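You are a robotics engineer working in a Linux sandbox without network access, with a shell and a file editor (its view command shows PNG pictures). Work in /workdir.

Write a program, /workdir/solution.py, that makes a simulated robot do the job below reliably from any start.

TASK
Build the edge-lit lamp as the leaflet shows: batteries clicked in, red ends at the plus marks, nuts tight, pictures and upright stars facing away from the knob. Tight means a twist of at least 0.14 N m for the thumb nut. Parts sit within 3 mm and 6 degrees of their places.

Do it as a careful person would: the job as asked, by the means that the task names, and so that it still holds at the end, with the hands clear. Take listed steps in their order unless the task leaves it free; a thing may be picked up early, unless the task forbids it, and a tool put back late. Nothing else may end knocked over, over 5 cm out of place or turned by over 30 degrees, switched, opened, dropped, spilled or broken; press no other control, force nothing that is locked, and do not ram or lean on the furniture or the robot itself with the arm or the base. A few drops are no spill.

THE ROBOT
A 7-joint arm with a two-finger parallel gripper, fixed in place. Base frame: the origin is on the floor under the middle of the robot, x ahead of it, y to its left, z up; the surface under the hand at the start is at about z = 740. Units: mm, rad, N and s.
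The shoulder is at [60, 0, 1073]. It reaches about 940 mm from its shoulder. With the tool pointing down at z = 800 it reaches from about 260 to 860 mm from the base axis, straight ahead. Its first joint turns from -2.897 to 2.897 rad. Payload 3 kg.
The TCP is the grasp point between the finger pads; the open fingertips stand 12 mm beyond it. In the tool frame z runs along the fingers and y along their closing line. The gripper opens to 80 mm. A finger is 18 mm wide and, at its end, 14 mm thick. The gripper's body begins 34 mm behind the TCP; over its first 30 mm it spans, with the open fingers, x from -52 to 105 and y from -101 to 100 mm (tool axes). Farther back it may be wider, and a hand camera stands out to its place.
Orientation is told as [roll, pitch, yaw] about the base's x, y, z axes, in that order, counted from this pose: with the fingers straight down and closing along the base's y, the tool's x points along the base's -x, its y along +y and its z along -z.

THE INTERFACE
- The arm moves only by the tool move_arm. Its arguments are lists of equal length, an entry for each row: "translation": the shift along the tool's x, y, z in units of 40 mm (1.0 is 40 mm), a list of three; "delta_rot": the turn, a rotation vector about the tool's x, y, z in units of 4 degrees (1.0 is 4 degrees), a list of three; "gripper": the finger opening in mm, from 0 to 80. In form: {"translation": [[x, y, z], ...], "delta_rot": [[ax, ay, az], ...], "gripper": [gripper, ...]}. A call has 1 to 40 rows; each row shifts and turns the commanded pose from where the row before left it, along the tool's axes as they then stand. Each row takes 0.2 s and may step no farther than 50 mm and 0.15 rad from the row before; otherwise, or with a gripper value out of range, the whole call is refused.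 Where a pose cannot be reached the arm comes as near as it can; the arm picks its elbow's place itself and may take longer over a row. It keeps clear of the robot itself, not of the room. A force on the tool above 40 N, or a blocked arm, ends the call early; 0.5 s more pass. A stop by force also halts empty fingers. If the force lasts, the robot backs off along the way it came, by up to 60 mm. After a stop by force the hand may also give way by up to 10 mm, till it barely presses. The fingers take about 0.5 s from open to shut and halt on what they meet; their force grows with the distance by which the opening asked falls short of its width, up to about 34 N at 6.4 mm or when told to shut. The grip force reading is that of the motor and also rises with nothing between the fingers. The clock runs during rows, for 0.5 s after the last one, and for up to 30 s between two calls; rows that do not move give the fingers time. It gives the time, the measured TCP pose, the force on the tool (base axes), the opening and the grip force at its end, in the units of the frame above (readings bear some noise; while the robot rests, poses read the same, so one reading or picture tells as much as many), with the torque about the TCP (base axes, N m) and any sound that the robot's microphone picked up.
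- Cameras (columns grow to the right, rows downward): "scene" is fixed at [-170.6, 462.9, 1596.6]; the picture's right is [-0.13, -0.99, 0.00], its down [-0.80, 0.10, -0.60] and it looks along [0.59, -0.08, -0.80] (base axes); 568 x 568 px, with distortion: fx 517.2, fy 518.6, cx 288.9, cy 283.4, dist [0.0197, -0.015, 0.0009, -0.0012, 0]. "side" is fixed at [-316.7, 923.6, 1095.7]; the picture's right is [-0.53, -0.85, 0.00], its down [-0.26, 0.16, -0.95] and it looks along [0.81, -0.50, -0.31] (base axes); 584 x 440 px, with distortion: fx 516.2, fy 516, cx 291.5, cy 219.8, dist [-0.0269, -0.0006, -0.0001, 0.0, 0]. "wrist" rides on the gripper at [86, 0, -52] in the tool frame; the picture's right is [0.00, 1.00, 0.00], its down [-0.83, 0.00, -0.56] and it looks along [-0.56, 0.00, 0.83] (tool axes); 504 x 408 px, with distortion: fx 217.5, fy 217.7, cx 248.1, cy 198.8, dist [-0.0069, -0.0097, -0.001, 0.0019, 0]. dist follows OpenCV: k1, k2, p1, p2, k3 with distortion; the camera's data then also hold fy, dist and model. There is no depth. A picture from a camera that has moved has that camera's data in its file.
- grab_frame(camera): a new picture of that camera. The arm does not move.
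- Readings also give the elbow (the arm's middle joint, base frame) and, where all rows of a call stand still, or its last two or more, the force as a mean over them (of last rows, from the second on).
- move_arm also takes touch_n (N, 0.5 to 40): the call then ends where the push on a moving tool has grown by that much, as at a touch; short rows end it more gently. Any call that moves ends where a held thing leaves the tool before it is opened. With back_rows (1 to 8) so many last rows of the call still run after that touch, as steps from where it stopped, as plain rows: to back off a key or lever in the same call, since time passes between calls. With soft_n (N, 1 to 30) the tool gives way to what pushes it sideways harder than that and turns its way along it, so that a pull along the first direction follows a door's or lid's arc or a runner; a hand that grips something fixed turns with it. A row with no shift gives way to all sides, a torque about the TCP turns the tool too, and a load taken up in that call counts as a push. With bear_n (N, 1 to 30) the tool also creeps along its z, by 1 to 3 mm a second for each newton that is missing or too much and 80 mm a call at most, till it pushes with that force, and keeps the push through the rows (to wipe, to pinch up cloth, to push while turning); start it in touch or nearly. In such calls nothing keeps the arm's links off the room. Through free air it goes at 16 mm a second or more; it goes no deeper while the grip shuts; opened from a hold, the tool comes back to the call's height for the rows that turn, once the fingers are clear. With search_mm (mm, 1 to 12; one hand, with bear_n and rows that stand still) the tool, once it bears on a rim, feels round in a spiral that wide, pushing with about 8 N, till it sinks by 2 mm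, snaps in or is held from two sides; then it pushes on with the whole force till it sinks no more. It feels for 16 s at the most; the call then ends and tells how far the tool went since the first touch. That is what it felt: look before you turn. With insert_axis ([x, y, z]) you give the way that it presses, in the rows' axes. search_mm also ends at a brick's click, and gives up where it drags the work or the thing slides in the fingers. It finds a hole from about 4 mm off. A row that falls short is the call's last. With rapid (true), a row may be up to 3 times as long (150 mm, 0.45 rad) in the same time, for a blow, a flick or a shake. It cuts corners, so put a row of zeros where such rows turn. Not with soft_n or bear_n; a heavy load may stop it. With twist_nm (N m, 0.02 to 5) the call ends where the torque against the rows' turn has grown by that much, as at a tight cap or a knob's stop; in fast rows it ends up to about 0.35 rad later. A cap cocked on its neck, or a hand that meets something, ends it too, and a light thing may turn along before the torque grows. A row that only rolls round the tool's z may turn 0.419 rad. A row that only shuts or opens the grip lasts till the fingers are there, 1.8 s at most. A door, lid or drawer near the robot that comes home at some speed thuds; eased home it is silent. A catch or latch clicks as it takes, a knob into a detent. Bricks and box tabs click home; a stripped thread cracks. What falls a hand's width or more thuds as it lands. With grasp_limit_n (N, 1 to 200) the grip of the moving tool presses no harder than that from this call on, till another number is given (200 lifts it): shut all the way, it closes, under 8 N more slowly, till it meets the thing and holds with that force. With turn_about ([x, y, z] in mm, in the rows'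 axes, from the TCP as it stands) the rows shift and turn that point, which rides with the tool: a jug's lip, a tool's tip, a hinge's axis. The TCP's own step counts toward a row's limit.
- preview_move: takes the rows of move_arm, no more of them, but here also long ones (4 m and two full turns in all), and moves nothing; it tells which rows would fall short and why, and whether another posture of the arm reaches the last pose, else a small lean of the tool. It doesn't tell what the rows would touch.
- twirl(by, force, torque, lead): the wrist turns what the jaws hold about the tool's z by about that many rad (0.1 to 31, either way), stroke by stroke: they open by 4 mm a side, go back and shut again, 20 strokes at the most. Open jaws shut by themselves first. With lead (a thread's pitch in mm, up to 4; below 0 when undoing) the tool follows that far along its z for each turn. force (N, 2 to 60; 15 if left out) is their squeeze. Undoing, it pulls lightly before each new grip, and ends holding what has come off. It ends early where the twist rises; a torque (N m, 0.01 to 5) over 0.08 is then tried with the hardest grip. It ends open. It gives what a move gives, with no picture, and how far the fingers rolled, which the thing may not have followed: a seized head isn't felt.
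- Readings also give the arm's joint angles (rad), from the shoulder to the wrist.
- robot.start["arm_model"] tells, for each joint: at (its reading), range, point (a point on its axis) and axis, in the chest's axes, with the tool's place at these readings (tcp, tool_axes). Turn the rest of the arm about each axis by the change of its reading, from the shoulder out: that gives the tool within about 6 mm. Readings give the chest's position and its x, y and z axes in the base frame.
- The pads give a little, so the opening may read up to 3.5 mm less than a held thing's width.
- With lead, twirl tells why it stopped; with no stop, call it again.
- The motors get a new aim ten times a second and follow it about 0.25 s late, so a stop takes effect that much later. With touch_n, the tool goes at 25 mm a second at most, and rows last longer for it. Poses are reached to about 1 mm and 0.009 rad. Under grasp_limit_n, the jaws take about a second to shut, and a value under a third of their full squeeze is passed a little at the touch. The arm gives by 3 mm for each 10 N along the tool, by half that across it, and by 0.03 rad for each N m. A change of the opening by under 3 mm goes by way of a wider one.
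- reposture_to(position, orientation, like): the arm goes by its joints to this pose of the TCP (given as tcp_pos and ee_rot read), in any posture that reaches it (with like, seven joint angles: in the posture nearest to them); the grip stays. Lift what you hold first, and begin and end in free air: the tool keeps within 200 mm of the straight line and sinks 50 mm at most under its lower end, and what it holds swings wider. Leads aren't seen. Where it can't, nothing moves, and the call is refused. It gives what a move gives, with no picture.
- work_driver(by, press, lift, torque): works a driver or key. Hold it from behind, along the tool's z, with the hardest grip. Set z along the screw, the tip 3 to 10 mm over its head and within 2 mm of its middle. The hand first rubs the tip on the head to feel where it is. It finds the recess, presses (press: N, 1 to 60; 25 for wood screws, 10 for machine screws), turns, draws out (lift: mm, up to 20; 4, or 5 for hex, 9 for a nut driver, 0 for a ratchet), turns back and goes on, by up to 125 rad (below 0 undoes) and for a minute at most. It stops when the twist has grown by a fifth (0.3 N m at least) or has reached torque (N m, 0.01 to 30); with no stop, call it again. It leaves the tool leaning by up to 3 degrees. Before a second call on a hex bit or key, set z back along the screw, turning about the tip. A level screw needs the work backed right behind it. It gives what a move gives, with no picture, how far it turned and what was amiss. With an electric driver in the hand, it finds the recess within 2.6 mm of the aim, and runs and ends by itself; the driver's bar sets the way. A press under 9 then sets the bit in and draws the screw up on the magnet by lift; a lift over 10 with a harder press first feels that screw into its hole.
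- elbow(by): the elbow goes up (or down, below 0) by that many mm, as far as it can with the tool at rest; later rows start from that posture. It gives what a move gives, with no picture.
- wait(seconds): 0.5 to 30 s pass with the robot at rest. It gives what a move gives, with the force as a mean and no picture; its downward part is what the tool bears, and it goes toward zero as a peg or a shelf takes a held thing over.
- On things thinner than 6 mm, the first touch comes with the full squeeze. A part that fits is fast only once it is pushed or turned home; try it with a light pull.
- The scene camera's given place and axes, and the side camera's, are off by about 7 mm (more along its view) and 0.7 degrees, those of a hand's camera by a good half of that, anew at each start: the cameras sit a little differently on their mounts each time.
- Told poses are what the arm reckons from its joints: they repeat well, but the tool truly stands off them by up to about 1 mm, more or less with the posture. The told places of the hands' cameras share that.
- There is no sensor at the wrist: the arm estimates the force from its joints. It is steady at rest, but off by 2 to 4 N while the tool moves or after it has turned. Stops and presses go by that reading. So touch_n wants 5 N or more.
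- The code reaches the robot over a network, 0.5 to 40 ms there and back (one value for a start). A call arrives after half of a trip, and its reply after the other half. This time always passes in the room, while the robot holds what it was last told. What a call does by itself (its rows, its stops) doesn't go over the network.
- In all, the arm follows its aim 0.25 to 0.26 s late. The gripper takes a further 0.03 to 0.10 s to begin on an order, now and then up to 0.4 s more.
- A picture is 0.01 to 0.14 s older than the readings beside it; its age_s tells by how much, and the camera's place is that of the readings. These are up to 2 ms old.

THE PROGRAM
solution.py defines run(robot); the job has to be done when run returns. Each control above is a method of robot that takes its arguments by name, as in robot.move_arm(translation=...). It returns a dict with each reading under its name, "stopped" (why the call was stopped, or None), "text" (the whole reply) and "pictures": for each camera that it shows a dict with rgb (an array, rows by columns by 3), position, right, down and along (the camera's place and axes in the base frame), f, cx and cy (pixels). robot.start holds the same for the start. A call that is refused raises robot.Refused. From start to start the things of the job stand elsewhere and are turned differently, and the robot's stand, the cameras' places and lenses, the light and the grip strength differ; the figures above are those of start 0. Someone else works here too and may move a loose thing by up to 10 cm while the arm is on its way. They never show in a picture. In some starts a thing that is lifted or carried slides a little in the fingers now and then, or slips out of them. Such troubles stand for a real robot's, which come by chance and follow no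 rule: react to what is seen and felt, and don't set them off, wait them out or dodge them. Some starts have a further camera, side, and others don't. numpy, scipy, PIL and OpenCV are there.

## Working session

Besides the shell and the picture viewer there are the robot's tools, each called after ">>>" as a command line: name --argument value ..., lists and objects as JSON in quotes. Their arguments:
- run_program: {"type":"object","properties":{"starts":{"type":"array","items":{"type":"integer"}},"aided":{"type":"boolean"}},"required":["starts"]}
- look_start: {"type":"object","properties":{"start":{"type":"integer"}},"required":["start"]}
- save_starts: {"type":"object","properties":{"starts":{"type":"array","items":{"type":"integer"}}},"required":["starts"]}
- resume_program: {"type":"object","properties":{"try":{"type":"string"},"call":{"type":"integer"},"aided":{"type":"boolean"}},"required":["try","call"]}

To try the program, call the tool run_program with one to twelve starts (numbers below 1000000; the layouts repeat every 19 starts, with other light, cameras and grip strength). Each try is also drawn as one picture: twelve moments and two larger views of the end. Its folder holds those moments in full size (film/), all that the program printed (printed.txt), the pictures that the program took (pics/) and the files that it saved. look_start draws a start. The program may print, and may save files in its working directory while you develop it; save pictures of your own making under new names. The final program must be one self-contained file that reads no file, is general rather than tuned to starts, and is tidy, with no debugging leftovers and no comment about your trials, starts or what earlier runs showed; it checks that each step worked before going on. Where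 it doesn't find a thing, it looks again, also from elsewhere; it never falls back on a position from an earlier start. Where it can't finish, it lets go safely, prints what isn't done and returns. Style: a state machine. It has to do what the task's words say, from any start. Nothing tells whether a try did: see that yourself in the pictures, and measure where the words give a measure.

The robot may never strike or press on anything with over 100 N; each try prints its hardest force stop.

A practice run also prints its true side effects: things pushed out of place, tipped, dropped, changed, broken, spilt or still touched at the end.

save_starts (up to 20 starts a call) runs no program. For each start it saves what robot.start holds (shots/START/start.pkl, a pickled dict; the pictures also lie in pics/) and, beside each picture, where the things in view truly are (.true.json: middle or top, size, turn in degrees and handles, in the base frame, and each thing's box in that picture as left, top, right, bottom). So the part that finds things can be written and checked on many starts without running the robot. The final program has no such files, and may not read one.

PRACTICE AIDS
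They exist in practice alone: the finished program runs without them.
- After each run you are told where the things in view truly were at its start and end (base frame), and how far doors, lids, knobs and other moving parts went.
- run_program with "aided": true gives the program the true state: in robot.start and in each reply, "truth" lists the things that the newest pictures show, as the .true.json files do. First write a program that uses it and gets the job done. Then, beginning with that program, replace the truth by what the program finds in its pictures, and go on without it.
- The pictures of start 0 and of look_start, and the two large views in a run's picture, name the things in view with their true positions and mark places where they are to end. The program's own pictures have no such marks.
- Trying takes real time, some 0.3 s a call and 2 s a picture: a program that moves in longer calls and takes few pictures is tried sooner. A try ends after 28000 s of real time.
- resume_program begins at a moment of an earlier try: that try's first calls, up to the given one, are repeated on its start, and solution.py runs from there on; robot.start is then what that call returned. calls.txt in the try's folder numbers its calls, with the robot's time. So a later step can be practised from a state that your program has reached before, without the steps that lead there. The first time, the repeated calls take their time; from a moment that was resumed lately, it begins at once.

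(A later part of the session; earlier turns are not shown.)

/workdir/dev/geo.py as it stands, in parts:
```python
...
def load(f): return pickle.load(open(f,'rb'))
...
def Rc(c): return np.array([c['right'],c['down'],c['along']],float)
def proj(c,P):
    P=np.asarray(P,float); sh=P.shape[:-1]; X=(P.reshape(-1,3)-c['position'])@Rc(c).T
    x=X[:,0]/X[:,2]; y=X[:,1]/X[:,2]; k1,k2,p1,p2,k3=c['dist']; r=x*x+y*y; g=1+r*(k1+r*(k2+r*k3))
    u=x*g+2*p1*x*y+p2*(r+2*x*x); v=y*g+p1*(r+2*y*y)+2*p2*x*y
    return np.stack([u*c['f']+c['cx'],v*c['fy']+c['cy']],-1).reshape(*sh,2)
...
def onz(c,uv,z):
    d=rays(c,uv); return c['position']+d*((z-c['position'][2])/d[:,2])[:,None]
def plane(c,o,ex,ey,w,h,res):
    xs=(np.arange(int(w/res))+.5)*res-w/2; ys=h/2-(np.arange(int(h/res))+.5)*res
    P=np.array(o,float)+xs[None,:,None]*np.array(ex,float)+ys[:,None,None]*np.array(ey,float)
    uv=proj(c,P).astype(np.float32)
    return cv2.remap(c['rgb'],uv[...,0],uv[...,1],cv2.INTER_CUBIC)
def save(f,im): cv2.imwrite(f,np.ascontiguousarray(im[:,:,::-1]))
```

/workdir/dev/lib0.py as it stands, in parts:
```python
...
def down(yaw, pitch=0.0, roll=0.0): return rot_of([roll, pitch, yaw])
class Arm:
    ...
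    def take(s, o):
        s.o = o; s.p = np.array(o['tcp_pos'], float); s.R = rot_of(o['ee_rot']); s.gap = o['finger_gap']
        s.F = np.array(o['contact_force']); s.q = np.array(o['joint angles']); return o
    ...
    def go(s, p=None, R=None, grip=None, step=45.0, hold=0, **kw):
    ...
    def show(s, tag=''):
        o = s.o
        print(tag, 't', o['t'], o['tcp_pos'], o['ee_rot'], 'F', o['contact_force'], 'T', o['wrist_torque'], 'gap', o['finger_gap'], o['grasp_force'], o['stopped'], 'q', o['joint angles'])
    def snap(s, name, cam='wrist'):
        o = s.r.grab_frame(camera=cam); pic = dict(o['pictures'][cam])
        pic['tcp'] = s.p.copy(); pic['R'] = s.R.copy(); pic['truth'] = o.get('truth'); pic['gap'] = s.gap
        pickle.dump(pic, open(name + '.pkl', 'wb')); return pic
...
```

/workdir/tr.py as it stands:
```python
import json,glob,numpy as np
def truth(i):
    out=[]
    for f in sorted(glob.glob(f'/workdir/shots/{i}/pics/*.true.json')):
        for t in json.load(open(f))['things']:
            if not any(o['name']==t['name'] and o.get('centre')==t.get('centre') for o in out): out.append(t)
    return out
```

View /workdir/pics/a.png

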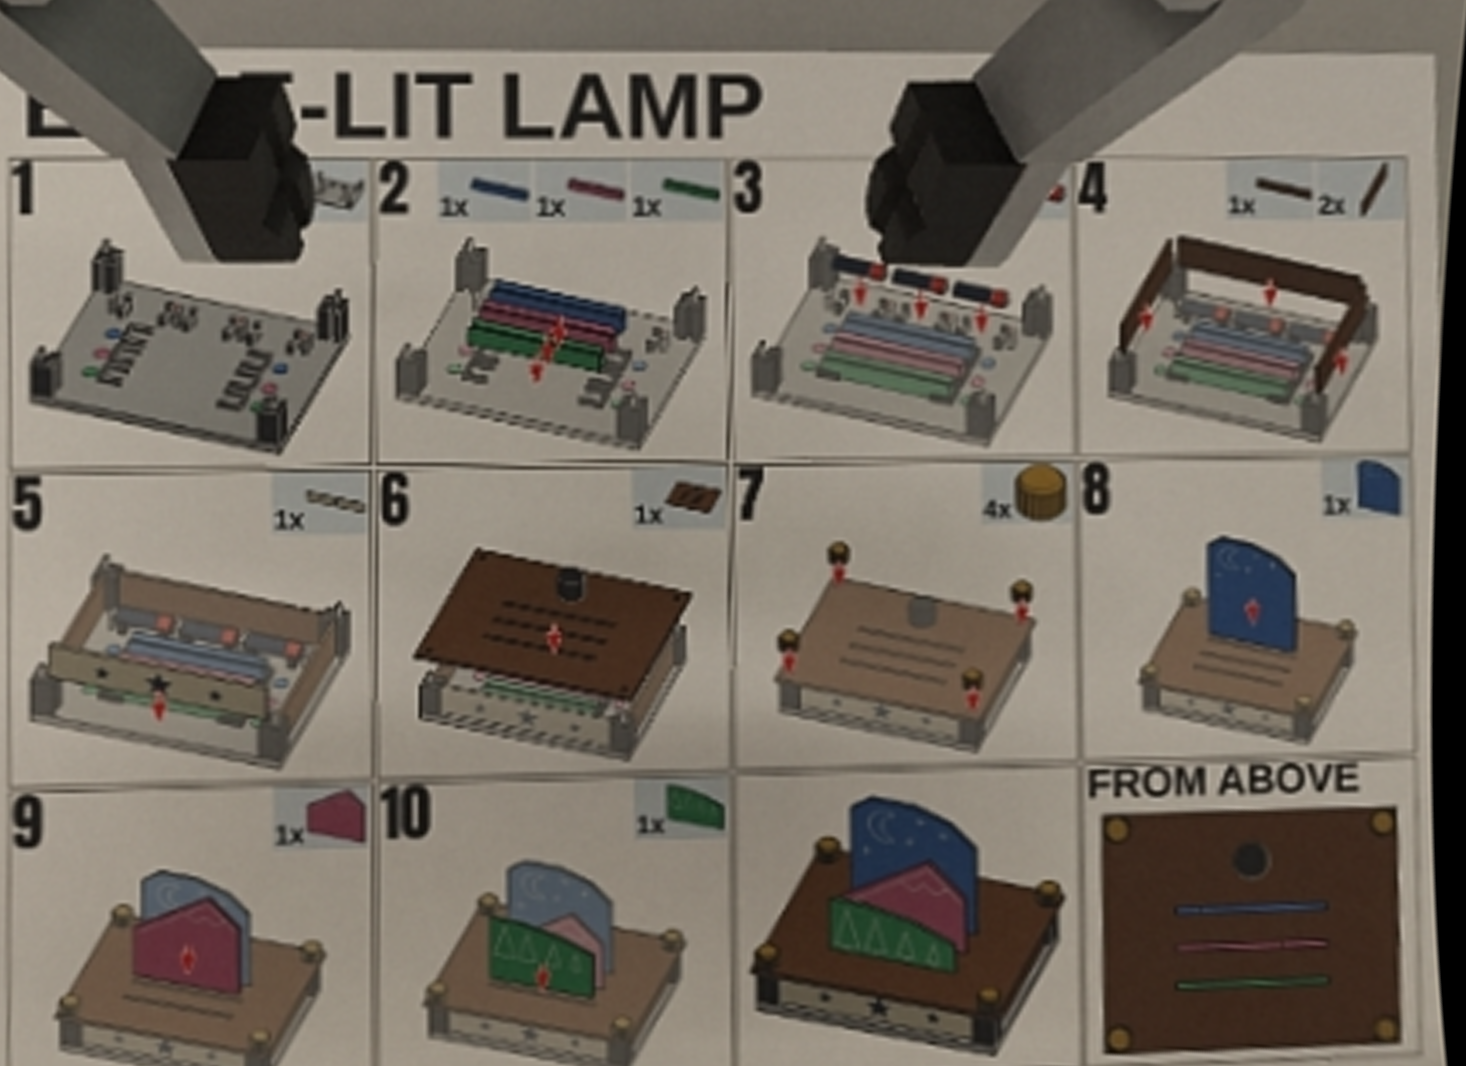

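```bash
cd /workdir; python3 -c "
import sys; sys.path.insert(0,'dev')
from geo import *
d='runs/003_start0/'
ims=[cv2.resize(load(d+f'base_{k}.pkl')['rgb'][::-1,::-1],None,fx=1.8,fy=1.8,interpolation=cv2.INTER_CUBIC) for k in range(4)]
save('pics/a.png',np.vstack([np.hstack(ims[:2]),np.hstack(ims[2:])]))
c=load(d+'base_1.pkl')
for t in c['truth']: print(t)
" | head -4
```

```text
{'name': 'lamp base', 'centre': [530.0, 468.0, 769.0], 'size': [220.0, 170.0, 58.0], 'yaw': -43.0, 'tilt': 0, 'foot_top_z': [740.0, 798.0]}
{'name': 'green light bar', 'centre': [279.0, 586.0, 749.0], 'size': [120.0, 14.0, 18.0], 'yaw': -151.0, 'tilt': 0, 'foot_top_z': [740.0, 758.0]}
{'name': 'pink light bar', 'centre': [114.0, 657.0, 749.0], 'size': [120.0, 14.0, 18.0], 'yaw': 20.0, 'tilt': 0, 'foot_top_z': [740.0, 758.0]}
{'name': 'blue light bar', 'centre': [173.0, 541.0, 749.0], 'size': [120.0, 14.0, 18.0], 'yaw': -42.0, 'tilt': 0, 'foot_top_z': [740.0, 758.0]}
```

View /workdir/pics/a.png

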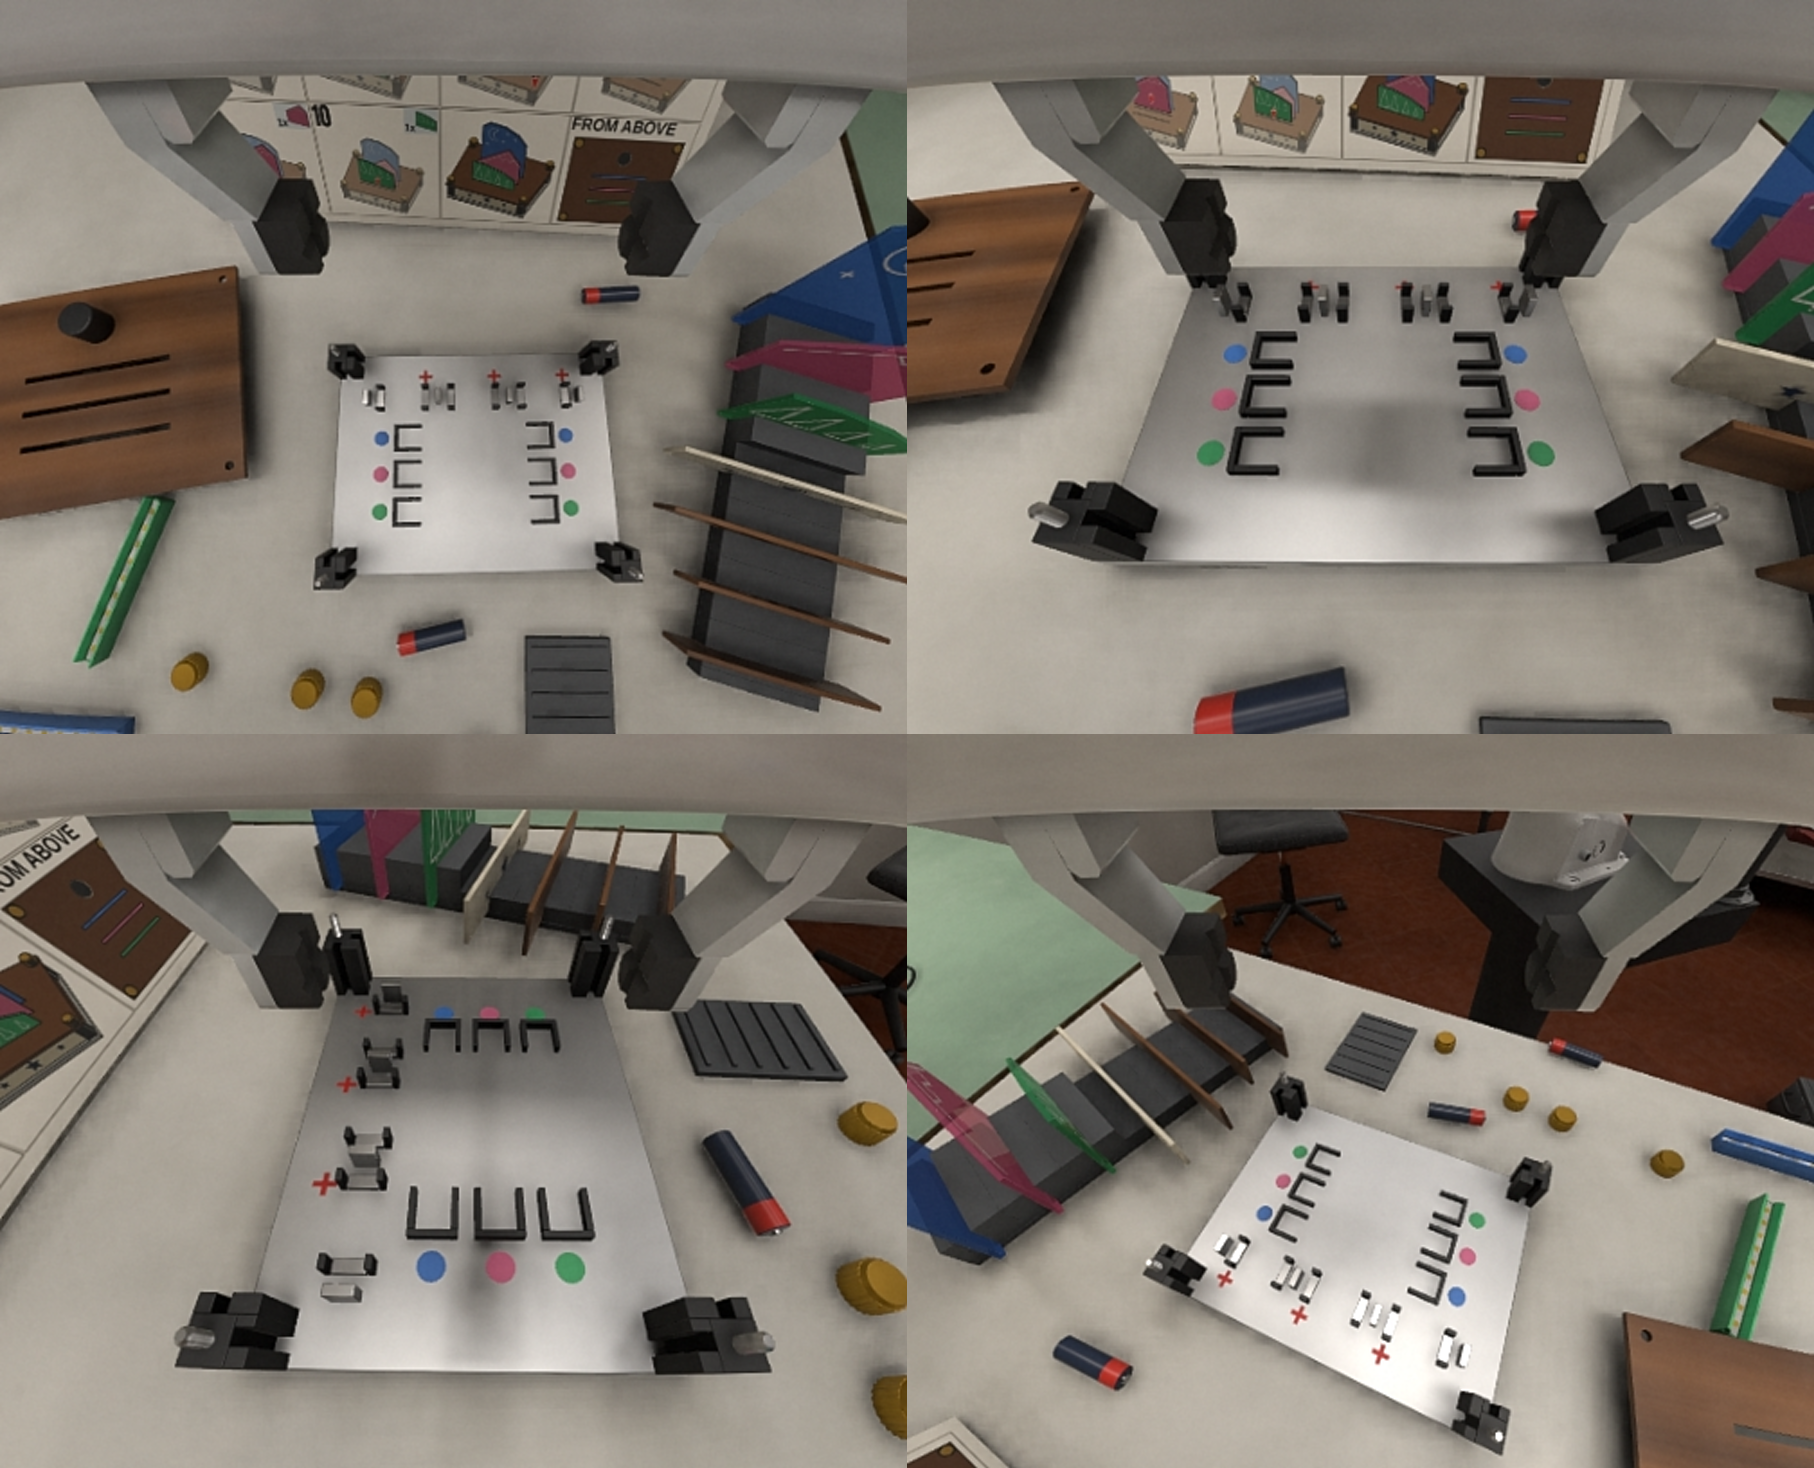

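```bash
cd /workdir; python3 -c "
from tr import *
import collections
S=collections.defaultdict(set)
for i in range(19):
    T=truth(i)
    for t in T: S[t['name']].add(tuple(t['size']))
    g=lambda n:[t for t in T if t['name']==n][0]
    def fr(t):
        a=np.radians(t['yaw']); return np.array(t['centre'][:2])-[60,0],np.array([np.cos(a),np.sin(a)]),np.array([-np.sin(a),np.cos(a)])
    c,u,v=fr(g('lamp base')); far=max(np.linalg.norm(c+a*103*u+b*78*v) for a in(-1,1) for b in(-1,1))
    s='%2d base r %d far %d'%(i,np.linalg.norm(c),far)
    c,u,v=fr(g('slotted deck')); s+=' knob %d (ang %d)'%(np.linalg.norm(c+55*v),np.degrees(np.arctan2(*(c+55*v)[::-1])-np.arctan2(*v[::-1])))
    for n in ['star panel','green pane','pink pane','blue pane']:
        c,u,v=fr(g(n)); s+=' %s %d/%d'%(n[:4],c@v,c@u)
    s+=' yaws '+str({(t['yaw'],t['tilt']) for t in T if 'pane' in t['name']})
    s+=' maxsmall %d'%max(np.linalg.norm(np.array(t['centre'][:2])-[60,0]) for t in T if t['name'][-3:] in('bar','ery','nut'))
    print(s)
print(dict(S))
"
```

```text
 0 base r 663 far 751 knob 825 (ang 11) star 686/60 gree 731/61 pink 774/61 blue 819/60 yaws {(-61.0, 0)} maxsmall 816
 1 base r 755 far 856 knob 828 (ang 19) star 588/441 gree 633/442 pink 676/443 blue 720/443 yaws {(-33.0, 0)} maxsmall 631
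 2 base r 738 far 839 knob 819 (ang 31) star 466/461 gree 509/461 pink 554/462 blue 598/462 yaws {(-23.0, 0)} maxsmall 818
 3 base r 778 far 894 knob 907 (ang 31) star 655/219 gree 699/219 pink 743/219 blue 787/220 yaws {(-40.0, 0)} maxsmall 766
 4 base r 652 far 752 knob 822 (ang 19) star 608/197 gree 652/198 pink 696/198 blue 740/198 yaws {(-42.0, 0)} maxsmall 675
 5 base r 703 far 792 knob 859 (ang 32) star 703/156 gree 746/156 pink 790/155 blue 834/155 yaws {(-55.0, 0)} maxsmall 839
 6 base r 705 far 803 knob 790 (ang 10) star 631/384 gree 676/384 pink 720/383 blue 764/384 yaws {(-3.0, 0)} maxsmall 588
 7 base r 730 far 821 knob 809 (ang 28) star 652/261 gree 696/261 pink 740/261 blue 784/261 yaws {(-43.0, 0)} maxsmall 866
 8 base r 719 far 816 knob 871 (ang 32) star 634/170 gree 679/170 pink 722/170 blue 767/170 yaws {(-48.0, 0)} maxsmall 707
 9 base r 690 far 781 knob 827 (ang 30) star 637/324 gree 681/323 pink 724/323 blue 769/324 yaws {(-40.0, 0)} maxsmall 606
10 base r 778 far 889 knob 856 (ang 30) star 632/381 gree 676/382 pink 720/382 blue 763/383 yaws {(-34.0, 0)} maxsmall 657
11 base r 653 far 746 knob 808 (ang 21) star 622/155 gree 666/154 pink 710/154 blue 753/154 yaws {(-51.0, 0)} maxsmall 667
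12 base r 700 far 823 knob 818 (ang 20) star 719/84 gree 763/84 pink 808/84 blue 851/83 yaws {(-59.0, 0)} maxsmall 742
13 base r 749 far 854 knob 863 (ang 24) star 748/214 gree 793/213 pink 837/213 blue 881/213 yaws {(-45.0, 0)} maxsmall 691
14 base r 745 far 829 knob 904 (ang 22) star 706/259 gree 750/258 pink 794/258 blue 838/258 yaws {(-39.0, 0)} maxsmall 866
15 base r 791 far 880 knob 910 (ang 38) star 696/2 gree 740/3 pink 784/3 blue 828/3 yaws {(-57.0, 0)} maxsmall 682
16 base r 712 far 811 knob 912 (ang 19) star 627/328 gree 671/328 pink 715/328 blue 758/328 yaws {(-30.0, 0)} maxsmall 862
17 base r 750 far 865 knob 814 (ang 14) star 635/444 gree 679/445 pink 722/445 blue 767/446 yaws {(-32.0, 0)} maxsmall 632
18 base r 780 far 888 knob 898 (ang 24) star 678/176 gree 723/176 pink 766/176 blue 810/176 yaws {(-46.0, 0)} maxsmall 811
{'lamp base': {(220.0, 170.0, 58.0)}, 'green light bar': {(120.0, 14.0, 18.0)}, 'pink light bar': {(120.0, 14.0, 18.0)}, 'blue light bar': {(120.0, 14.0, 18.0)}, 'short panel': {(141.0, 4.0, 33.0)}, 'long panel': {(191.0, 4.0, 33.0)}, 'star panel': {(191.0, 4.0, 33.0)}, 'green pane': {(116.0, 4.0, 80.0)}, 'pink pane': {(116.0, 4.0, 118.0)}, 'blue pane': {(116.0, 4.0, 152.0)}, 'slotted deck': {(228.0, 178.0, 27.0)}, 'battery': {(48.0, 14.0, 14.0)}, 'thumb nut': {(21.0, 21.0, 14.0)}}
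```

```bash
cd /workdir && cat > dev/e2.py <<'E'
import time
def fr(c, yaw):
    a = math.radians(yaw); u = np.array([math.cos(a), math.sin(a), 0]); v = np.array([-u[1], u[0], 0])
    return lambda x, y, z: np.array([c[0], c[1], 0]) + x * u + y * v + [0, 0, z]
def run(robot):
    a = Arm(robot); a.show('start')
    B = fr((409, 551), 137)
    k = 0
    t0 = time.time()
    # ring of views about the base
    for yaw in (-43, 2, 47, 92, 137, 182):
        R = down(math.radians(yaw))
        p = B(0, 0, 850)
        a.go([p[0], p[1], 900], R); a.go(p, R); a.show(); a.snap(f'b{k}'); k += 1
    print('time', time.time() - t0, a.o['pictures'].keys())
    for (x, y) in ((100, 75), (-100, 75), (0, 55), (-55, 0), (55, 55)):
        for yaw in (137, 47, -43):
            R = down(math.radians(yaw))
            p = B(x, y, 822 if abs(x) > 80 else 800) - R @ [25, 0, 0]
            a.go([a.p[0], a.p[1], 870]); a.go([p[0], p[1], 870], R); a.go(p, R); a.snap(f'b{k}'); k += 1
    print('time', time.time() - t0)
    # drift check
    for i in range(4):
        a.take(robot.move_arm(translation=[[0, 0, 0]], delta_rot=[[0, 0, 0]], gripper=[80])); a.show('still')
    # push the base with shut fingers
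    a.go([a.p[0], a.p[1], 870]); R = down(math.radians(47))
    a.go(B(103, 50, 870), R, grip=0); a.go(B(103, 50, 790), R); a.show('by post')
    a.go(B(103, 150, 790), R, touch_n=25); a.show('pushed'); print(a.o['text'])
    a.go(a.p + [0, 0, 120])
    K = fr((614, 320), -42)
    a.go(K(-75, -110, 900), down(math.radians(-42+90))); a.go(K(-75, -110, 900)); a.snap('r0')
    a.go(K(0, -190, 900)); a.go(K(0, -190, 760)); a.snap('r1')
    a.go(K(0, -120, 760), touch_n=25); a.show('rack'); print(a.o['text'])
    a.go(K(0, -190, 760)); a.snap('r2'); a.go(a.p + [0, 0, 120])
E
cat dev/lib0.py dev/e2.py > solution.py
```

```text
(no output)
```

>>> run_program --starts '[4]'

```text
start 4: the program ran to its end; ended at 118 s after 97 calls; force stops 0; side effects: none; picture: runs/004_start4/film.png
truly, at the start (base frame, mm): lamp base middle [409.0, 551.0, 769.0], turned 137.0 degrees; green light bar middle [86.0, 622.0, 749.0], turned -35.0 degrees; pink light bar middle [120.0, 673.0, 749.0], turned -45.0 degrees; blue light bar middle [74.0, 562.0, 749.0], turned -45.0 degrees; short panel middle [526.0, 222.0, 763.0], turned -42.0 degrees; short panel middle [555.0, 255.0, 763.0], turned -42.0 degrees; long panel middle [585.0, 287.0, 763.0], turned -42.0 degrees; star panel middle [614.0, 320.0, 763.0], turned -42.0 degrees; green pane middle [644.0, 352.0, 786.0], turned -42.0 degrees; pink pane middle [674.0, 385.0, 805.0], turned -42.0 degrees; blue pane middle [703.0, 418.0, 822.0], turned -42.0 degrees; slotted deck middle [232.0, 752.0, 773.0], turned -34.0 degrees; battery middle [540.0, 456.0, 747.0], turned -167.0 degrees; battery middle [428.0, 217.0, 747.0], turned 140.0 degrees; battery middle [356.0, 236.0, 747.0], turned 173.0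 degrees; thumb nut middle [212.0, 556.0, 747.0], turned -163.0 degrees
truly, at the end (base frame, mm): lamp base middle [354.0, 520.0, 769.0], turned 159.0 degrees; green light bar middle [86.0, 622.0, 749.0], turned -35.0 degrees; pink light bar middle [120.0, 673.0, 749.0], turned -45.0 degrees; blue light bar middle [74.0, 562.0, 749.0], turned -45.0 degrees; short panel middle [552.0, 251.0, 763.0], turned -42.0 degrees; short panel middle [581.0, 283.0, 763.0], turned -42.0 degrees; long panel middle [611.0, 316.0, 763.0], turned -42.0 degrees; star panel middle [640.0, 349.0, 763.0], turned -42.0 degrees; green pane middle [670.0, 381.0, 786.0], turned -42.0 degrees; pink pane middle [699.0, 414.0, 805.0], turned -42.0 degrees; blue pane middle [729.0, 447.0, 822.0], turned -42.0 degrees; slotted deck middle [226.0, 753.0, 773.0], turned -37.0 degrees; battery middle [540.0, 456.0, 747.0], turned -167.0 degrees; battery middle [428.0, 217.0, 747.0], turned 140.0 degrees; battery middle [356.0, 236.0, 747.0], turned 173.0 degrees; thumb nut middle [212.0, 556.0, 747.0], turned -163.0 degrees
ne q [0.415, 0.731, 0.663, 1.785, -0.593, 0.833, -0.236]
 t 15.7 [408.3, 551.4, 849.8] [0.005, 0.002, 2.396] F [0.2, 5.0, 2.2] T [-1.15, 0.15, -0.01] gap 79.9 0.1 None q [0.314, 0.803, 0.792, 1.766, -0.717, 0.894, -0.965]
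 t 18.3 [409.0, 551.2, 849.0] [0.0, -0.004, -3.112] F [-0.3, 3.5, 2.8] T [-1.16, 0.17, -0.09] gap 79.9 0.1 None q [0.229, 0.878, 0.906, 1.756, -0.838, 0.946, -1.682]
time 31.78854727745056 dict_keys([])
time 130.8188545703888
still t 95.1 [349.3, 530.9, 800.2] [0.0, 0.002, -0.744] F [-0.2, 0.1, -2.5] T [0.24, -0.04, 0.17] gap 79.9 0.2 None q [2.189, 1.398, -1.326, 1.888, 1.48, 1.288, 1.077]
still t 95.8 [349.3, 530.9, 800.3] [0.0, 0.002, -0.744] F [-0.3, 0.0, -2.4] T [0.24, -0.06, 0.17] gap 79.9 0.0 None q [2.189, 1.398, -1.326, 1.888, 1.48, 1.288, 1.077]
still t 96.5 [349.3, 530.9, 800.3] [0.0, 0.002, -0.744] F [-0.4, -0.1, -2.2] T [0.25, -0.06, 0.17] gap 79.9 0.2 None q [2.189, 1.398, -1.326, 1.888, 1.48, 1.288, 1.077]
still t 97.2 [349.3, 530.8, 800.3] [0.0, 0.002, -0.744] F [-0.3, -0.1, -2.2] T [0.27, -0.05, 0.16] gap 79.9 0.1 None q [2.189, 1.398, -1.326, 1.888, 1.48, 1.288, 1.077]
by post t 102.0 [299.4, 583.4, 789.7] [0.0, 0.001, 0.819] F [-0.4, 1.5, 1.0] T [-0.45, 0.23, -0.1] gap 0.0 29.9 None q [2.203, 1.351, -1.251, 1.78, 1.41, 1.22, -0.332]
pushed t 106.5 [233.3, 512.3, 791.1] [0.002, -0.002, 0.82] F [5.8, 2.9, 1.8] T [-0.04, 0.15, 0.12] gap 0.0 30.1 None q [2.471, 1.239, -1.248, 2.121, 1.438, 1.129, -0.386]
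t: 106.5
tcp_pos: [233.3, 512.3, 791.1]
ee_rot: [0.002, -0.002, 0.82]
contact_force: [5.8, 2.9, 1.8]
wrist_torque: [-0.04, 0.15, 0.12]
finger_gap: 0.0
grasp_force: 30.1
joint angles: [2.471, 1.239, -1.248, 2.121, 1.438, 1.129, -0.386]
elbow: [-131.9, 251.8, 1151.0]
joints allow a turn about the tool's z of: [0.349, -3.316]
chest position: [0.2, 0.0, 1073.0]
chest axes: [[1.0, 0.0, -0.0001], [0.0, 1.0, 0.0], [0.0001, 0.0, 1.0]]
rack t 116.1 [533.9, 230.6, 760.7] [-0.002, 0.0, 0.836] F [-1.0, -1.0, 1.2] T [-0.03, -0.2, 0.04] gap 0.0 29.5 None q [1.47, 0.918, -0.941, 2.159, 1.204, 0.757, -1.148]
t: 116.1
tcp_pos: [533.9, 230.6, 760.7]
ee_rot: [-0.002, 0.0, 0.836]
contact_force: [-1.0, -1.0, 1.2]
wrist_torque: [-0.03, -0.2, 0.04]
finger_gap: 0.0
grasp_force: 29.5
joint angles: [1.47, 0.918, -0.941, 2.159, 1.204, 0.757, -1.148]
elbow: [154.9, 271.9, 1225.9]
joints allow a turn about the tool's z of: [3.142, -4.014]
chest position: [-0.0, -0.1, 1073.0]
chest axes: [[1.0, 0.0, 0.0001], [0.0, 1.0, 0.0001], [-0.0001, -0.0001, 1.0]]
```

```bash
cd /workdir; cat runs/*start4/printed.txt | cut -c1-220 | head -24
```

```text
start t 0.0 [457.7, 102.4, 999.8] [0.0, 0.0, 0.0] F [0.0, 0.0, 0.0] T [0.0, 0.0, 0.0] gap 79.9 0.2 None q [0.251, -0.316, 0.002, 2.609, 0.0, 0.848, 0.251]
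 t 5.1 [408.6, 550.8, 848.6] [-0.002, -0.002, -0.748] F [0.8, 1.0, -1.7] T [0.17, 0.08, 0.28] gap 79.9 0.1 None q [0.749, 0.623, 0.281, 1.806, -0.244, 0.747, 1.908]
 t 7.9 [408.1, 551.5, 850.2] [-0.003, 0.006, 0.035] F [-1.0, 1.0, -0.8] T [-0.09, -0.06, 0.16] gap 79.9 0.0 None q [0.637, 0.648, 0.407, 1.796, -0.346, 0.775, 1.187]
 t 10.5 [409.5, 551.9, 850.6] [0.003, 0.005, 0.817] F [-0.1, 1.9, 0.5] T [-0.48, 0.03, 0.01] gap 79.9 0.1 None q [0.51, 0.691, 0.55, 1.784, -0.475, 0.806, 0.476]
 t 13.1 [408.0, 551.1, 850.1] [-0.004, 0.0, 1.604] F [-0.3, 3.4, 2.3] T [-0.63, 0.1, -0.13] gap 79.9 0.0 None q [0.415, 0.731, 0.663, 1.785, -0.593, 0.833, -0.236]
 t 15.7 [408.3, 551.4, 849.8] [0.005, 0.002, 2.396] F [0.2, 5.0, 2.2] T [-1.15, 0.15, -0.01] gap 79.9 0.1 None q [0.314, 0.803, 0.792, 1.766, -0.717, 0.894, -0.965]
 t 18.3 [409.0, 551.2, 849.0] [0.0, -0.004, -3.112] F [-0.3, 3.5, 2.8] T [-1.16, 0.17, -0.09] gap 79.9 0.1 None q [0.229, 0.878, 0.906, 1.756, -0.838, 0.946, -1.682]
time 31.78854727745056 dict_keys([])
time 130.8188545703888
still t 95.1 [349.3, 530.9, 800.2] [0.0, 0.002, -0.744] F [-0.2, 0.1, -2.5] T [0.24, -0.04, 0.17] gap 79.9 0.2 None q [2.189, 1.398, -1.326, 1.888, 1.48, 1.288, 1.077]
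still t 95.8 [349.3, 530.9, 800.3] [0.0, 0.002, -0.744] F [-0.3, 0.0, -2.4] T [0.24, -0.06, 0.17] gap 79.9 0.0 None q [2.189, 1.398, -1.326, 1.888, 1.48, 1.288, 1.077]
still t 96.5 [349.3, 530.9, 800.3] [0.0, 0.002, -0.744] F [-0.4, -0.1, -2.2] T [0.25, -0.06, 0.17] gap 79.9 0.2 None q [2.189, 1.398, -1.326, 1.888, 1.48, 1.288, 1.077]
still t 97.2 [349.3, 530.8, 800.3] [0.0, 0.002, -0.744] F [-0.3, -0.1, -2.2] T [0.27, -0.05, 0.16] gap 79.9 0.1 None q [2.189, 1.398, -1.326, 1.888, 1.48, 1.288, 1.077]
by post t 102.0 [299.4, 583.4, 789.7] [0.0, 0.001, 0.819] F [-0.4, 1.5, 1.0] T [-0.45, 0.23, -0.1] gap 0.0 29.9 None q [2.203, 1.351, -1.251, 1.78, 1.41, 1.22, -0.332]
pushed t 106.5 [233.3, 512.3, 791.1] [0.002, -0.002, 0.82] F [5.8, 2.9, 1.8] T [-0.04, 0.15, 0.12] gap 0.0 30.1 None q [2.471, 1.239, -1.248, 2.121, 1.438, 1.129, -0.386]
t: 106.5
tcp_pos: [233.3, 512.3, 791.1]
ee_rot: [0.002, -0.002, 0.82]
contact_force: [5.8, 2.9, 1.8]
wrist_torque: [-0.04, 0.15, 0.12]
finger_gap: 0.0
grasp_force: 30.1
joint angles: [2.471, 1.239, -1.248, 2.121, 1.438, 1.129, -0.386]
elbow: [-131.9, 251.8, 1151.0]
```

```bash
cd /workdir; cat > dev/cal0.py <<'E'
import sys; sys.path.insert(0,'/workdir/dev')
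from geo import *
from scipy.optimize import least_squares
from scipy.spatial.transform import Rotation as Rot
d='/workdir/runs/004_start4/'
C=[load(d+f'b{k}.pkl') for k in range(21)]
def frame(x,y,a): 
    u=np.array([np.cos(a),np.sin(a),0]); v=np.array([-u[1],u[0],0]); return np.array([x,y,0]),np.array([u,v,[0,0,1]]).T
o,M=frame(409,551,np.radians(137))
obs=[]
for k,c in enumerate(C):
    im=c['rgb'].astype(np.float32); hsv=cv2.cvtColor(c['rgb'],cv2.COLOR_RGB2HSV)
    for ci,(h0,h1) in enumerate([(55,85),(155,175),(100,118)]):
        m=((hsv[...,0]>=h0)&(hsv[...,0]<=h1)&(hsv[...,1]>70)&(hsv[...,2]>50)).astype(np.uint8)
        n,lab,st,ce=cv2.connectedComponentsWithStats(m)
        for i in range(1,n):
            if st[i,4]<25: continue
            ys,xs=np.nonzero(lab==i); P=(onz(c,np.c_[xs,ys],745)-o)@M
            q=P.mean(0); ext=P.max(0)-P.min(0)
            if abs(abs(q[0])-70)<8 and abs(q[1]-(-34+ci*26))<14 and 9<ext[0]<14 and 9<ext[1]<14:
                w=np.linalg.norm(P+(o-c['position'])@M,axis=1)**0*((P@M.T+o-c['position'])@c['along'])**3
                q=(P*w[:,None]).sum(0)/w.sum()
                obs.append((k,ci*2+(q[0]>0),proj(c,M@q+o))); 
print(len(obs))
def fix(c,x):
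    c=dict(c); R=Rc(c).T; c['position']=c['position']+R@x[:3]; R=R@Rot.from_rotvec(x[3:6]).as_matrix()
    c['right'],c['down'],c['along']=R.T; return c
def res(x):
    P=x[6:].reshape(6,3); cs=[fix(c,x) for c in C]
    return np.concatenate([proj(cs[k],M@P[i]+o)-uv for k,i,uv in obs])
x0=np.r_[np.zeros(6),np.array([[s*70,-34+ci*26,745] for ci in range(3) for s in(-1,1)],float).ravel()]
r=least_squares(res,x0,loss='soft_l1',f_scale=.5); print(r.x[:6].round(4)); print(r.x[6:].reshape(6,3).round(2)); e=r.fun.reshape(-1,2); print(e.std(0))
if __name__=='__main__':
    for k in range(21):
        i=[j for j,ob in enumerate(obs) if ob[0]==k]
        if i: print(k,len(i),e[i].mean(0).round(2),e[i].std(0).round(2), (C[k]['R'].T@(C[k]['position']-C[k]['tcp'])).round(1))
E
python3 dev/cal0.py
```

```text
47
[-4.63750e+00  8.51400e+00 -1.41449e+01 -8.70000e-03 -1.10000e-03
  6.00000e-04]
[[-74.62 -37.85 768.98]
 [ 73.65 -38.88 768.8 ]
 [-74.23 -10.06 768.88]
 [ 73.78 -11.29 768.51]
 [-74.    17.84 768.86]
 [ 74.13  16.74 768.57]]
[0.48664496 0.68870511]
0 3 [0.41 0.4 ] [0.18 0.11] [ 85.9  -1.5 -52.2]
1 5 [0.44 0.37] [0.32 0.47] [ 86.6  -1.2 -51.9]
2 3 [ 0.26 -0.04] [0.06 0.04] [ 87.6  -0.6 -51.9]
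3 3 [-0.32 -0.15] [0.07 0.04] [ 87.6   0.2 -52.3]
4 3 [0.23 0.07] [0.32 0.18] [ 87.3   1.3 -52. ]
5 3 [ 0.05 -0.04] [0.17 0.24] [ 85.7   1.4 -52.4]
6 3 [-0.35 -0.27] [0.17 0.12] [ 86.9   1.1 -52.3]
7 3 [ 0.24 -0.3 ] [0.05 0.18] [ 87.4  -0.5 -52.1]
8 2 [-0.26  0.02] [0.11 0.02] [ 85.8  -1.3 -52. ]
9 3 [-0.16  0.09] [0.14 0.07] [ 87.    1.3 -52.2]
10 3 [-0.13  0.26] [0.04 0.12] [ 87.7  -0.6 -52. ]
11 2 [-0.79  0.14] [0.07 0.02] [ 85.7  -1.1 -52.3]
12 1 [-1.14 -0.12] [0. 0.] [ 85.    0.3 -52.1]
13 1 [-0.77 -0.21] [0. 0.] [ 87.6  -0.6 -52.1]
14 1 [ 0.21 -4.27] [0. 0.] [ 85.7  -1.3 -52.3]
15 2 [0.05 0.34] [0.04 0.  ] [ 85.1  -0.1 -52. ]
16 3 [ 0.56 -0.15] [0.09 0.19] [ 87.4  -0.7 -51.9]
19 1 [ 1.01 -0.05] [0. 0.] [ 87.6  -0.6 -52.1]
20 2 [-0.95 -0.  ] [0.15 0.11] [ 85.6  -1.3 -52.1]
```

```bash
cd /workdir; sed -i 's/745/753/g; s/abs(abs(q\[0\])-70)<8 and abs(q\[1\]-(-34+ci\*26))<14 and 9<ext\[0\]<14 and 9<ext\[1\]<14/abs(abs(q[0])-73)<9 and abs(q[1]-(-38+ci*28))<10 and 9.5<ext[0]<14 and 9.5<ext[1]<14/' dev/cal0.py; python3 dev/cal0.py | cut -c1-60; python3 -c "
import sys; sys.path.insert(0,'dev')
from geo import *
d='runs/004_start4/'
ims=[cv2.resize(load(d+f'b{k}.pkl')['rgb'][::-1,::-1][40:],None,fx=1.8,fy=1.8,interpolation=cv2.INTER_CUBIC) for k in (6,7,12,13)]
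save('pics/a.png',np.vstack([np.hstack(ims[:2]),np.hstack(ims[2:])]))"
```

```text
92
[-4.5784e+00 -9.9160e-01  1.2169e+00 -5.0000e-03 -6.0000e-04
[[-74.17 -37.92 750.86]
 [ 73.65 -39.12 750.78]
 [-73.95 -10.09 750.84]
 [ 73.82 -11.19 750.72]
 [-73.79  17.7  750.81]
 [ 73.95  16.76 750.63]]
[0.52631015 0.47395904]
0 6 [0.44 0.37] [0.21 0.31] [ 85.9  -1.5 -52.2]
1 6 [0.56 0.42] [0.41 0.46] [ 86.6  -1.2 -51.9]
2 6 [0.56 0.03] [0.35 0.11] [ 87.6  -0.6 -51.9]
3 6 [0.12 0.  ] [0.29 0.14] [ 87.6   0.2 -52.3]
4 6 [-0.02  0.6 ] [0.18 0.35] [ 87.3   1.3 -52. ]
5 6 [ 0.07 -0.17] [0.43 0.22] [ 85.7   1.4 -52.4]
6 3 [-1.11 -0.94] [0.08 0.09] [ 86.9   1.1 -52.3]
7 6 [0.17 0.02] [0.27 0.13] [ 87.4  -0.5 -52.1]
8 3 [-0.08  0.37] [0.01 0.02] [ 85.8  -1.3 -52. ]
9 4 [-0.69 -0.18] [0.18 0.62] [ 87.    1.3 -52.2]
10 5 [-0.17  0.34] [0.41 0.3 ] [ 87.7  -0.6 -52. ]
11 3 [-0.4  -0.34] [0.08 0.1 ] [ 85.7  -1.1 -52.3]
12 4 [-0.25 -0.2 ] [0.44 0.21] [ 85.    0.3 -52.1]
13 2 [-0.87 -0.45] [0.4  0.17] [ 87.6  -0.6 -52.1]
14 1 [-0.31 -1.12] [0. 0.] [ 85.7  -1.3 -52.3]
15 5 [0.17 0.33] [0.13 0.21] [ 85.1  -0.1 -52. ]
16 5 [ 0.28 -0.48] [0.52 0.14] [ 87.4  -0.7 -51.9]
17 3 [-0.61  0.39] [0.22 0.11] [ 85.9  -1.1 -52.1]
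18 3 [0.46 0.63] [0.21 0.04] [ 87.    1.1 -52.2]
19 6 [ 0.12 -0.44] [0.23 0.16] [ 87.6  -0.6 -52.1]
20 3 [-0.69 -0.06] [0.04 0.06] [ 85.6  -1.3 -52.1]
```

View /workdir/pics/a.png

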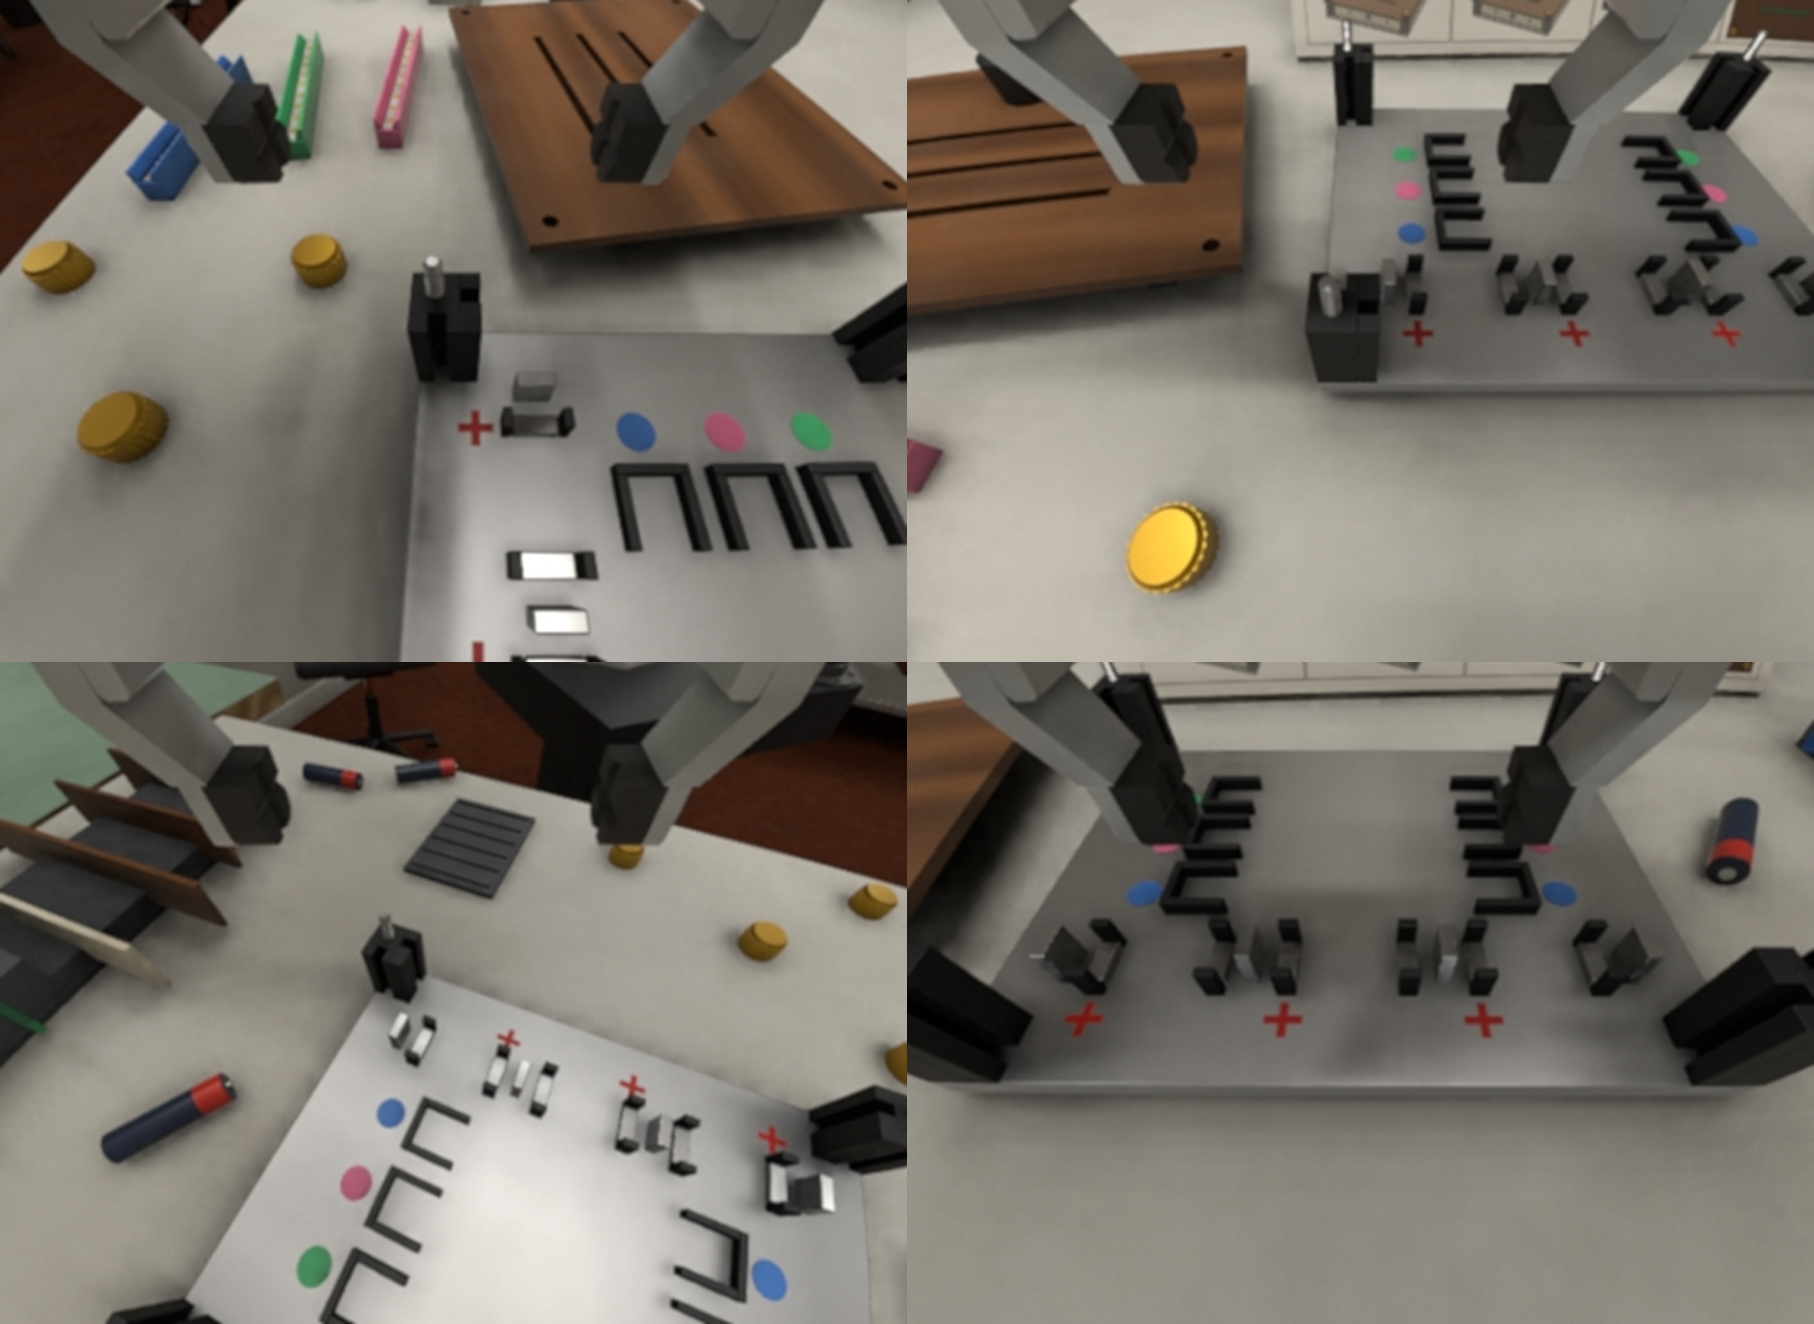

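```bash
cd /workdir; cat > dev/m1.py <<'E'
import sys,io,contextlib; sys.path.insert(0,'/workdir/dev')
with contextlib.redirect_stdout(io.StringIO()):
    from cal0 import *
cs=[fix(c,r.x) for c in C]
P=r.x[6:].reshape(6,3)
o2,M2=frame(*(M@np.array([P[:,0].mean(),P[:,1].mean()+10,0])+o)[:2],np.radians(137)+np.arctan2((P[1::2,1]-P[::2,1]).mean(),148))
o2[2]=P[:,2].mean()
D=np.array([[s*74,-38+ci*28,0] for ci in range(3) for s in(-1,1)],float)
for k in range(21):
    i=[ob for ob in obs if ob[0]==k]
    if i:
        rr=least_squares(lambda x:np.r_[np.concatenate([proj(fix(cs[k],x),M2@D[j]+o2)-uv for _,j,uv in i])/.15,x[:3]/.4,x[3:]/.001],np.zeros(6)); cs[k]=fix(cs[k],rr.x)
L=[]
for c in cs:
    c=dict(c); c['position']=M2.T@(c['position']-o2)
    for n in('right','down','along'): c[n]=M2.T@c[n]
    L.append(c)
pickle.dump(L,open('/workdir/dev/baseviews.pkl','wb'))
for k,c in enumerate(L): print(k,c['position'].round(0),end='; ')
E
python3 dev/m1.py
cat >> dev/geo.py <<'E'
def grid(im,c0,w,h,res,step=5,lab=''):
    im=im.copy(); ov=im.copy()
    for x in np.arange(np.ceil((c0[0]-w/2)/step)*step,c0[0]+w/2,step):
        u=int((x-c0[0]+w/2)/res); cv2.line(ov,(u,0),(u,im.shape[0]),(0,255,255),1)
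        if x%(2*step)==0: cv2.putText(im,'%g'%x,(u+1,10),0,.35,(255,255,0),1); cv2.putText(ov,'%g'%x,(u+1,10),0,.35,(255,255,0),1)
    for y in np.arange(np.ceil((c0[1]-h/2)/step)*step,c0[1]+h/2,step):
        v=int((h/2-(y-c0[1]))/res); cv2.line(ov,(0,v),(im.shape[1],v),(0,255,255),1)
        if y%(2*step)==0: cv2.putText(im,'%g'%y,(1,v-1),0,.35,(255,255,0),1); cv2.putText(ov,'%g'%y,(1,v-1),0,.35,(255,255,0),1)
    im=cv2.addWeighted(im,.75,ov,.25,0); cv2.putText(im,lab,(25,im.shape[0]-6),0,.5,(255,80,255),1); return im
def gam(im,g=.6): return (255*(im/255.)**g).astype(np.uint8)
def cut(c,ax,val,c0,w,h,res,lab='',step=5,g=.6):
    if ax=='z': im=plane(c,[c0[0],c0[1],val],[1,0,0],[0,1,0],w,h,res)
    if ax=='y': im=plane(c,[c0[0],val,c0[1]],[1,0,0],[0,0,1],w,h,res)
    if ax=='x': im=plane(c,[val,c0[0],c0[1]],[0,1,0],[0,0,1],w,h,res)
    return grid(gam(im,g),c0,w,h,res,step,f'{lab} {ax}={val}')
def tile(ims,n):
    h=max(i.shape[0] for i in ims); w=max(i.shape[1] for i in ims)
    ims=[np.pad(i,((0,h-i.shape[0]+2),(0,w-i.shape[1]+2),(0,0))) for i in ims]; ims+=[ims[0]*0]*(-len(ims)%n)
    return np.vstack([np.hstack(ims[i:i+n]) for i in range(0,len(ims),n)])
E
python3 -c "
import sys; sys.path.insert(0,'dev')
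from geo import *
L=load('dev/baseviews.pkl')
ims=[cut(L[k],'z',33,(100,75),36,36,.09,k) for k in (6,7,8,18,19,20)]+[cut(L[k],'z',33,(-100,75),36,36,.09,k) for k in (9,10,11)]+[cut(L[7],'y',85,(100,20),36,36,.09,7),cut(L[7],'y',80,(100,38),36,36,.09,7),cut(L[6],'x',105,(75,38),36,36,.09,6)]
save('pics/a.png',tile(ims,4))"
```

```text
0 [ 86.   8. 149.]; 1 [ 58.  67. 151.]; 2 [ -5.  88. 151.]; 3 [-65.  60. 151.]; 4 [-87.  -4. 151.]; 5 [-59. -63. 150.]; 6 [ 38.  73. 123.]; 7 [ 94. 139. 122.]; 8 [160.  83. 123.]; 9 [-162.   71.  122.]; 10 [-106.  137.  121.]; 11 [-39.  81. 123.]; 12 [-31. -10. 170.]; 13 [ -7. 118. 100.]; 14 [ 60.  62. 100.]; 15 [ 15. -35. 171.]; 16 [-61.  63. 100.]; 17 [ 6.  7. 99.]; 18 [ -8.  52. 100.]; 19 [ 49. 119. 100.]; 20 [116.  64. 100.]; 
```

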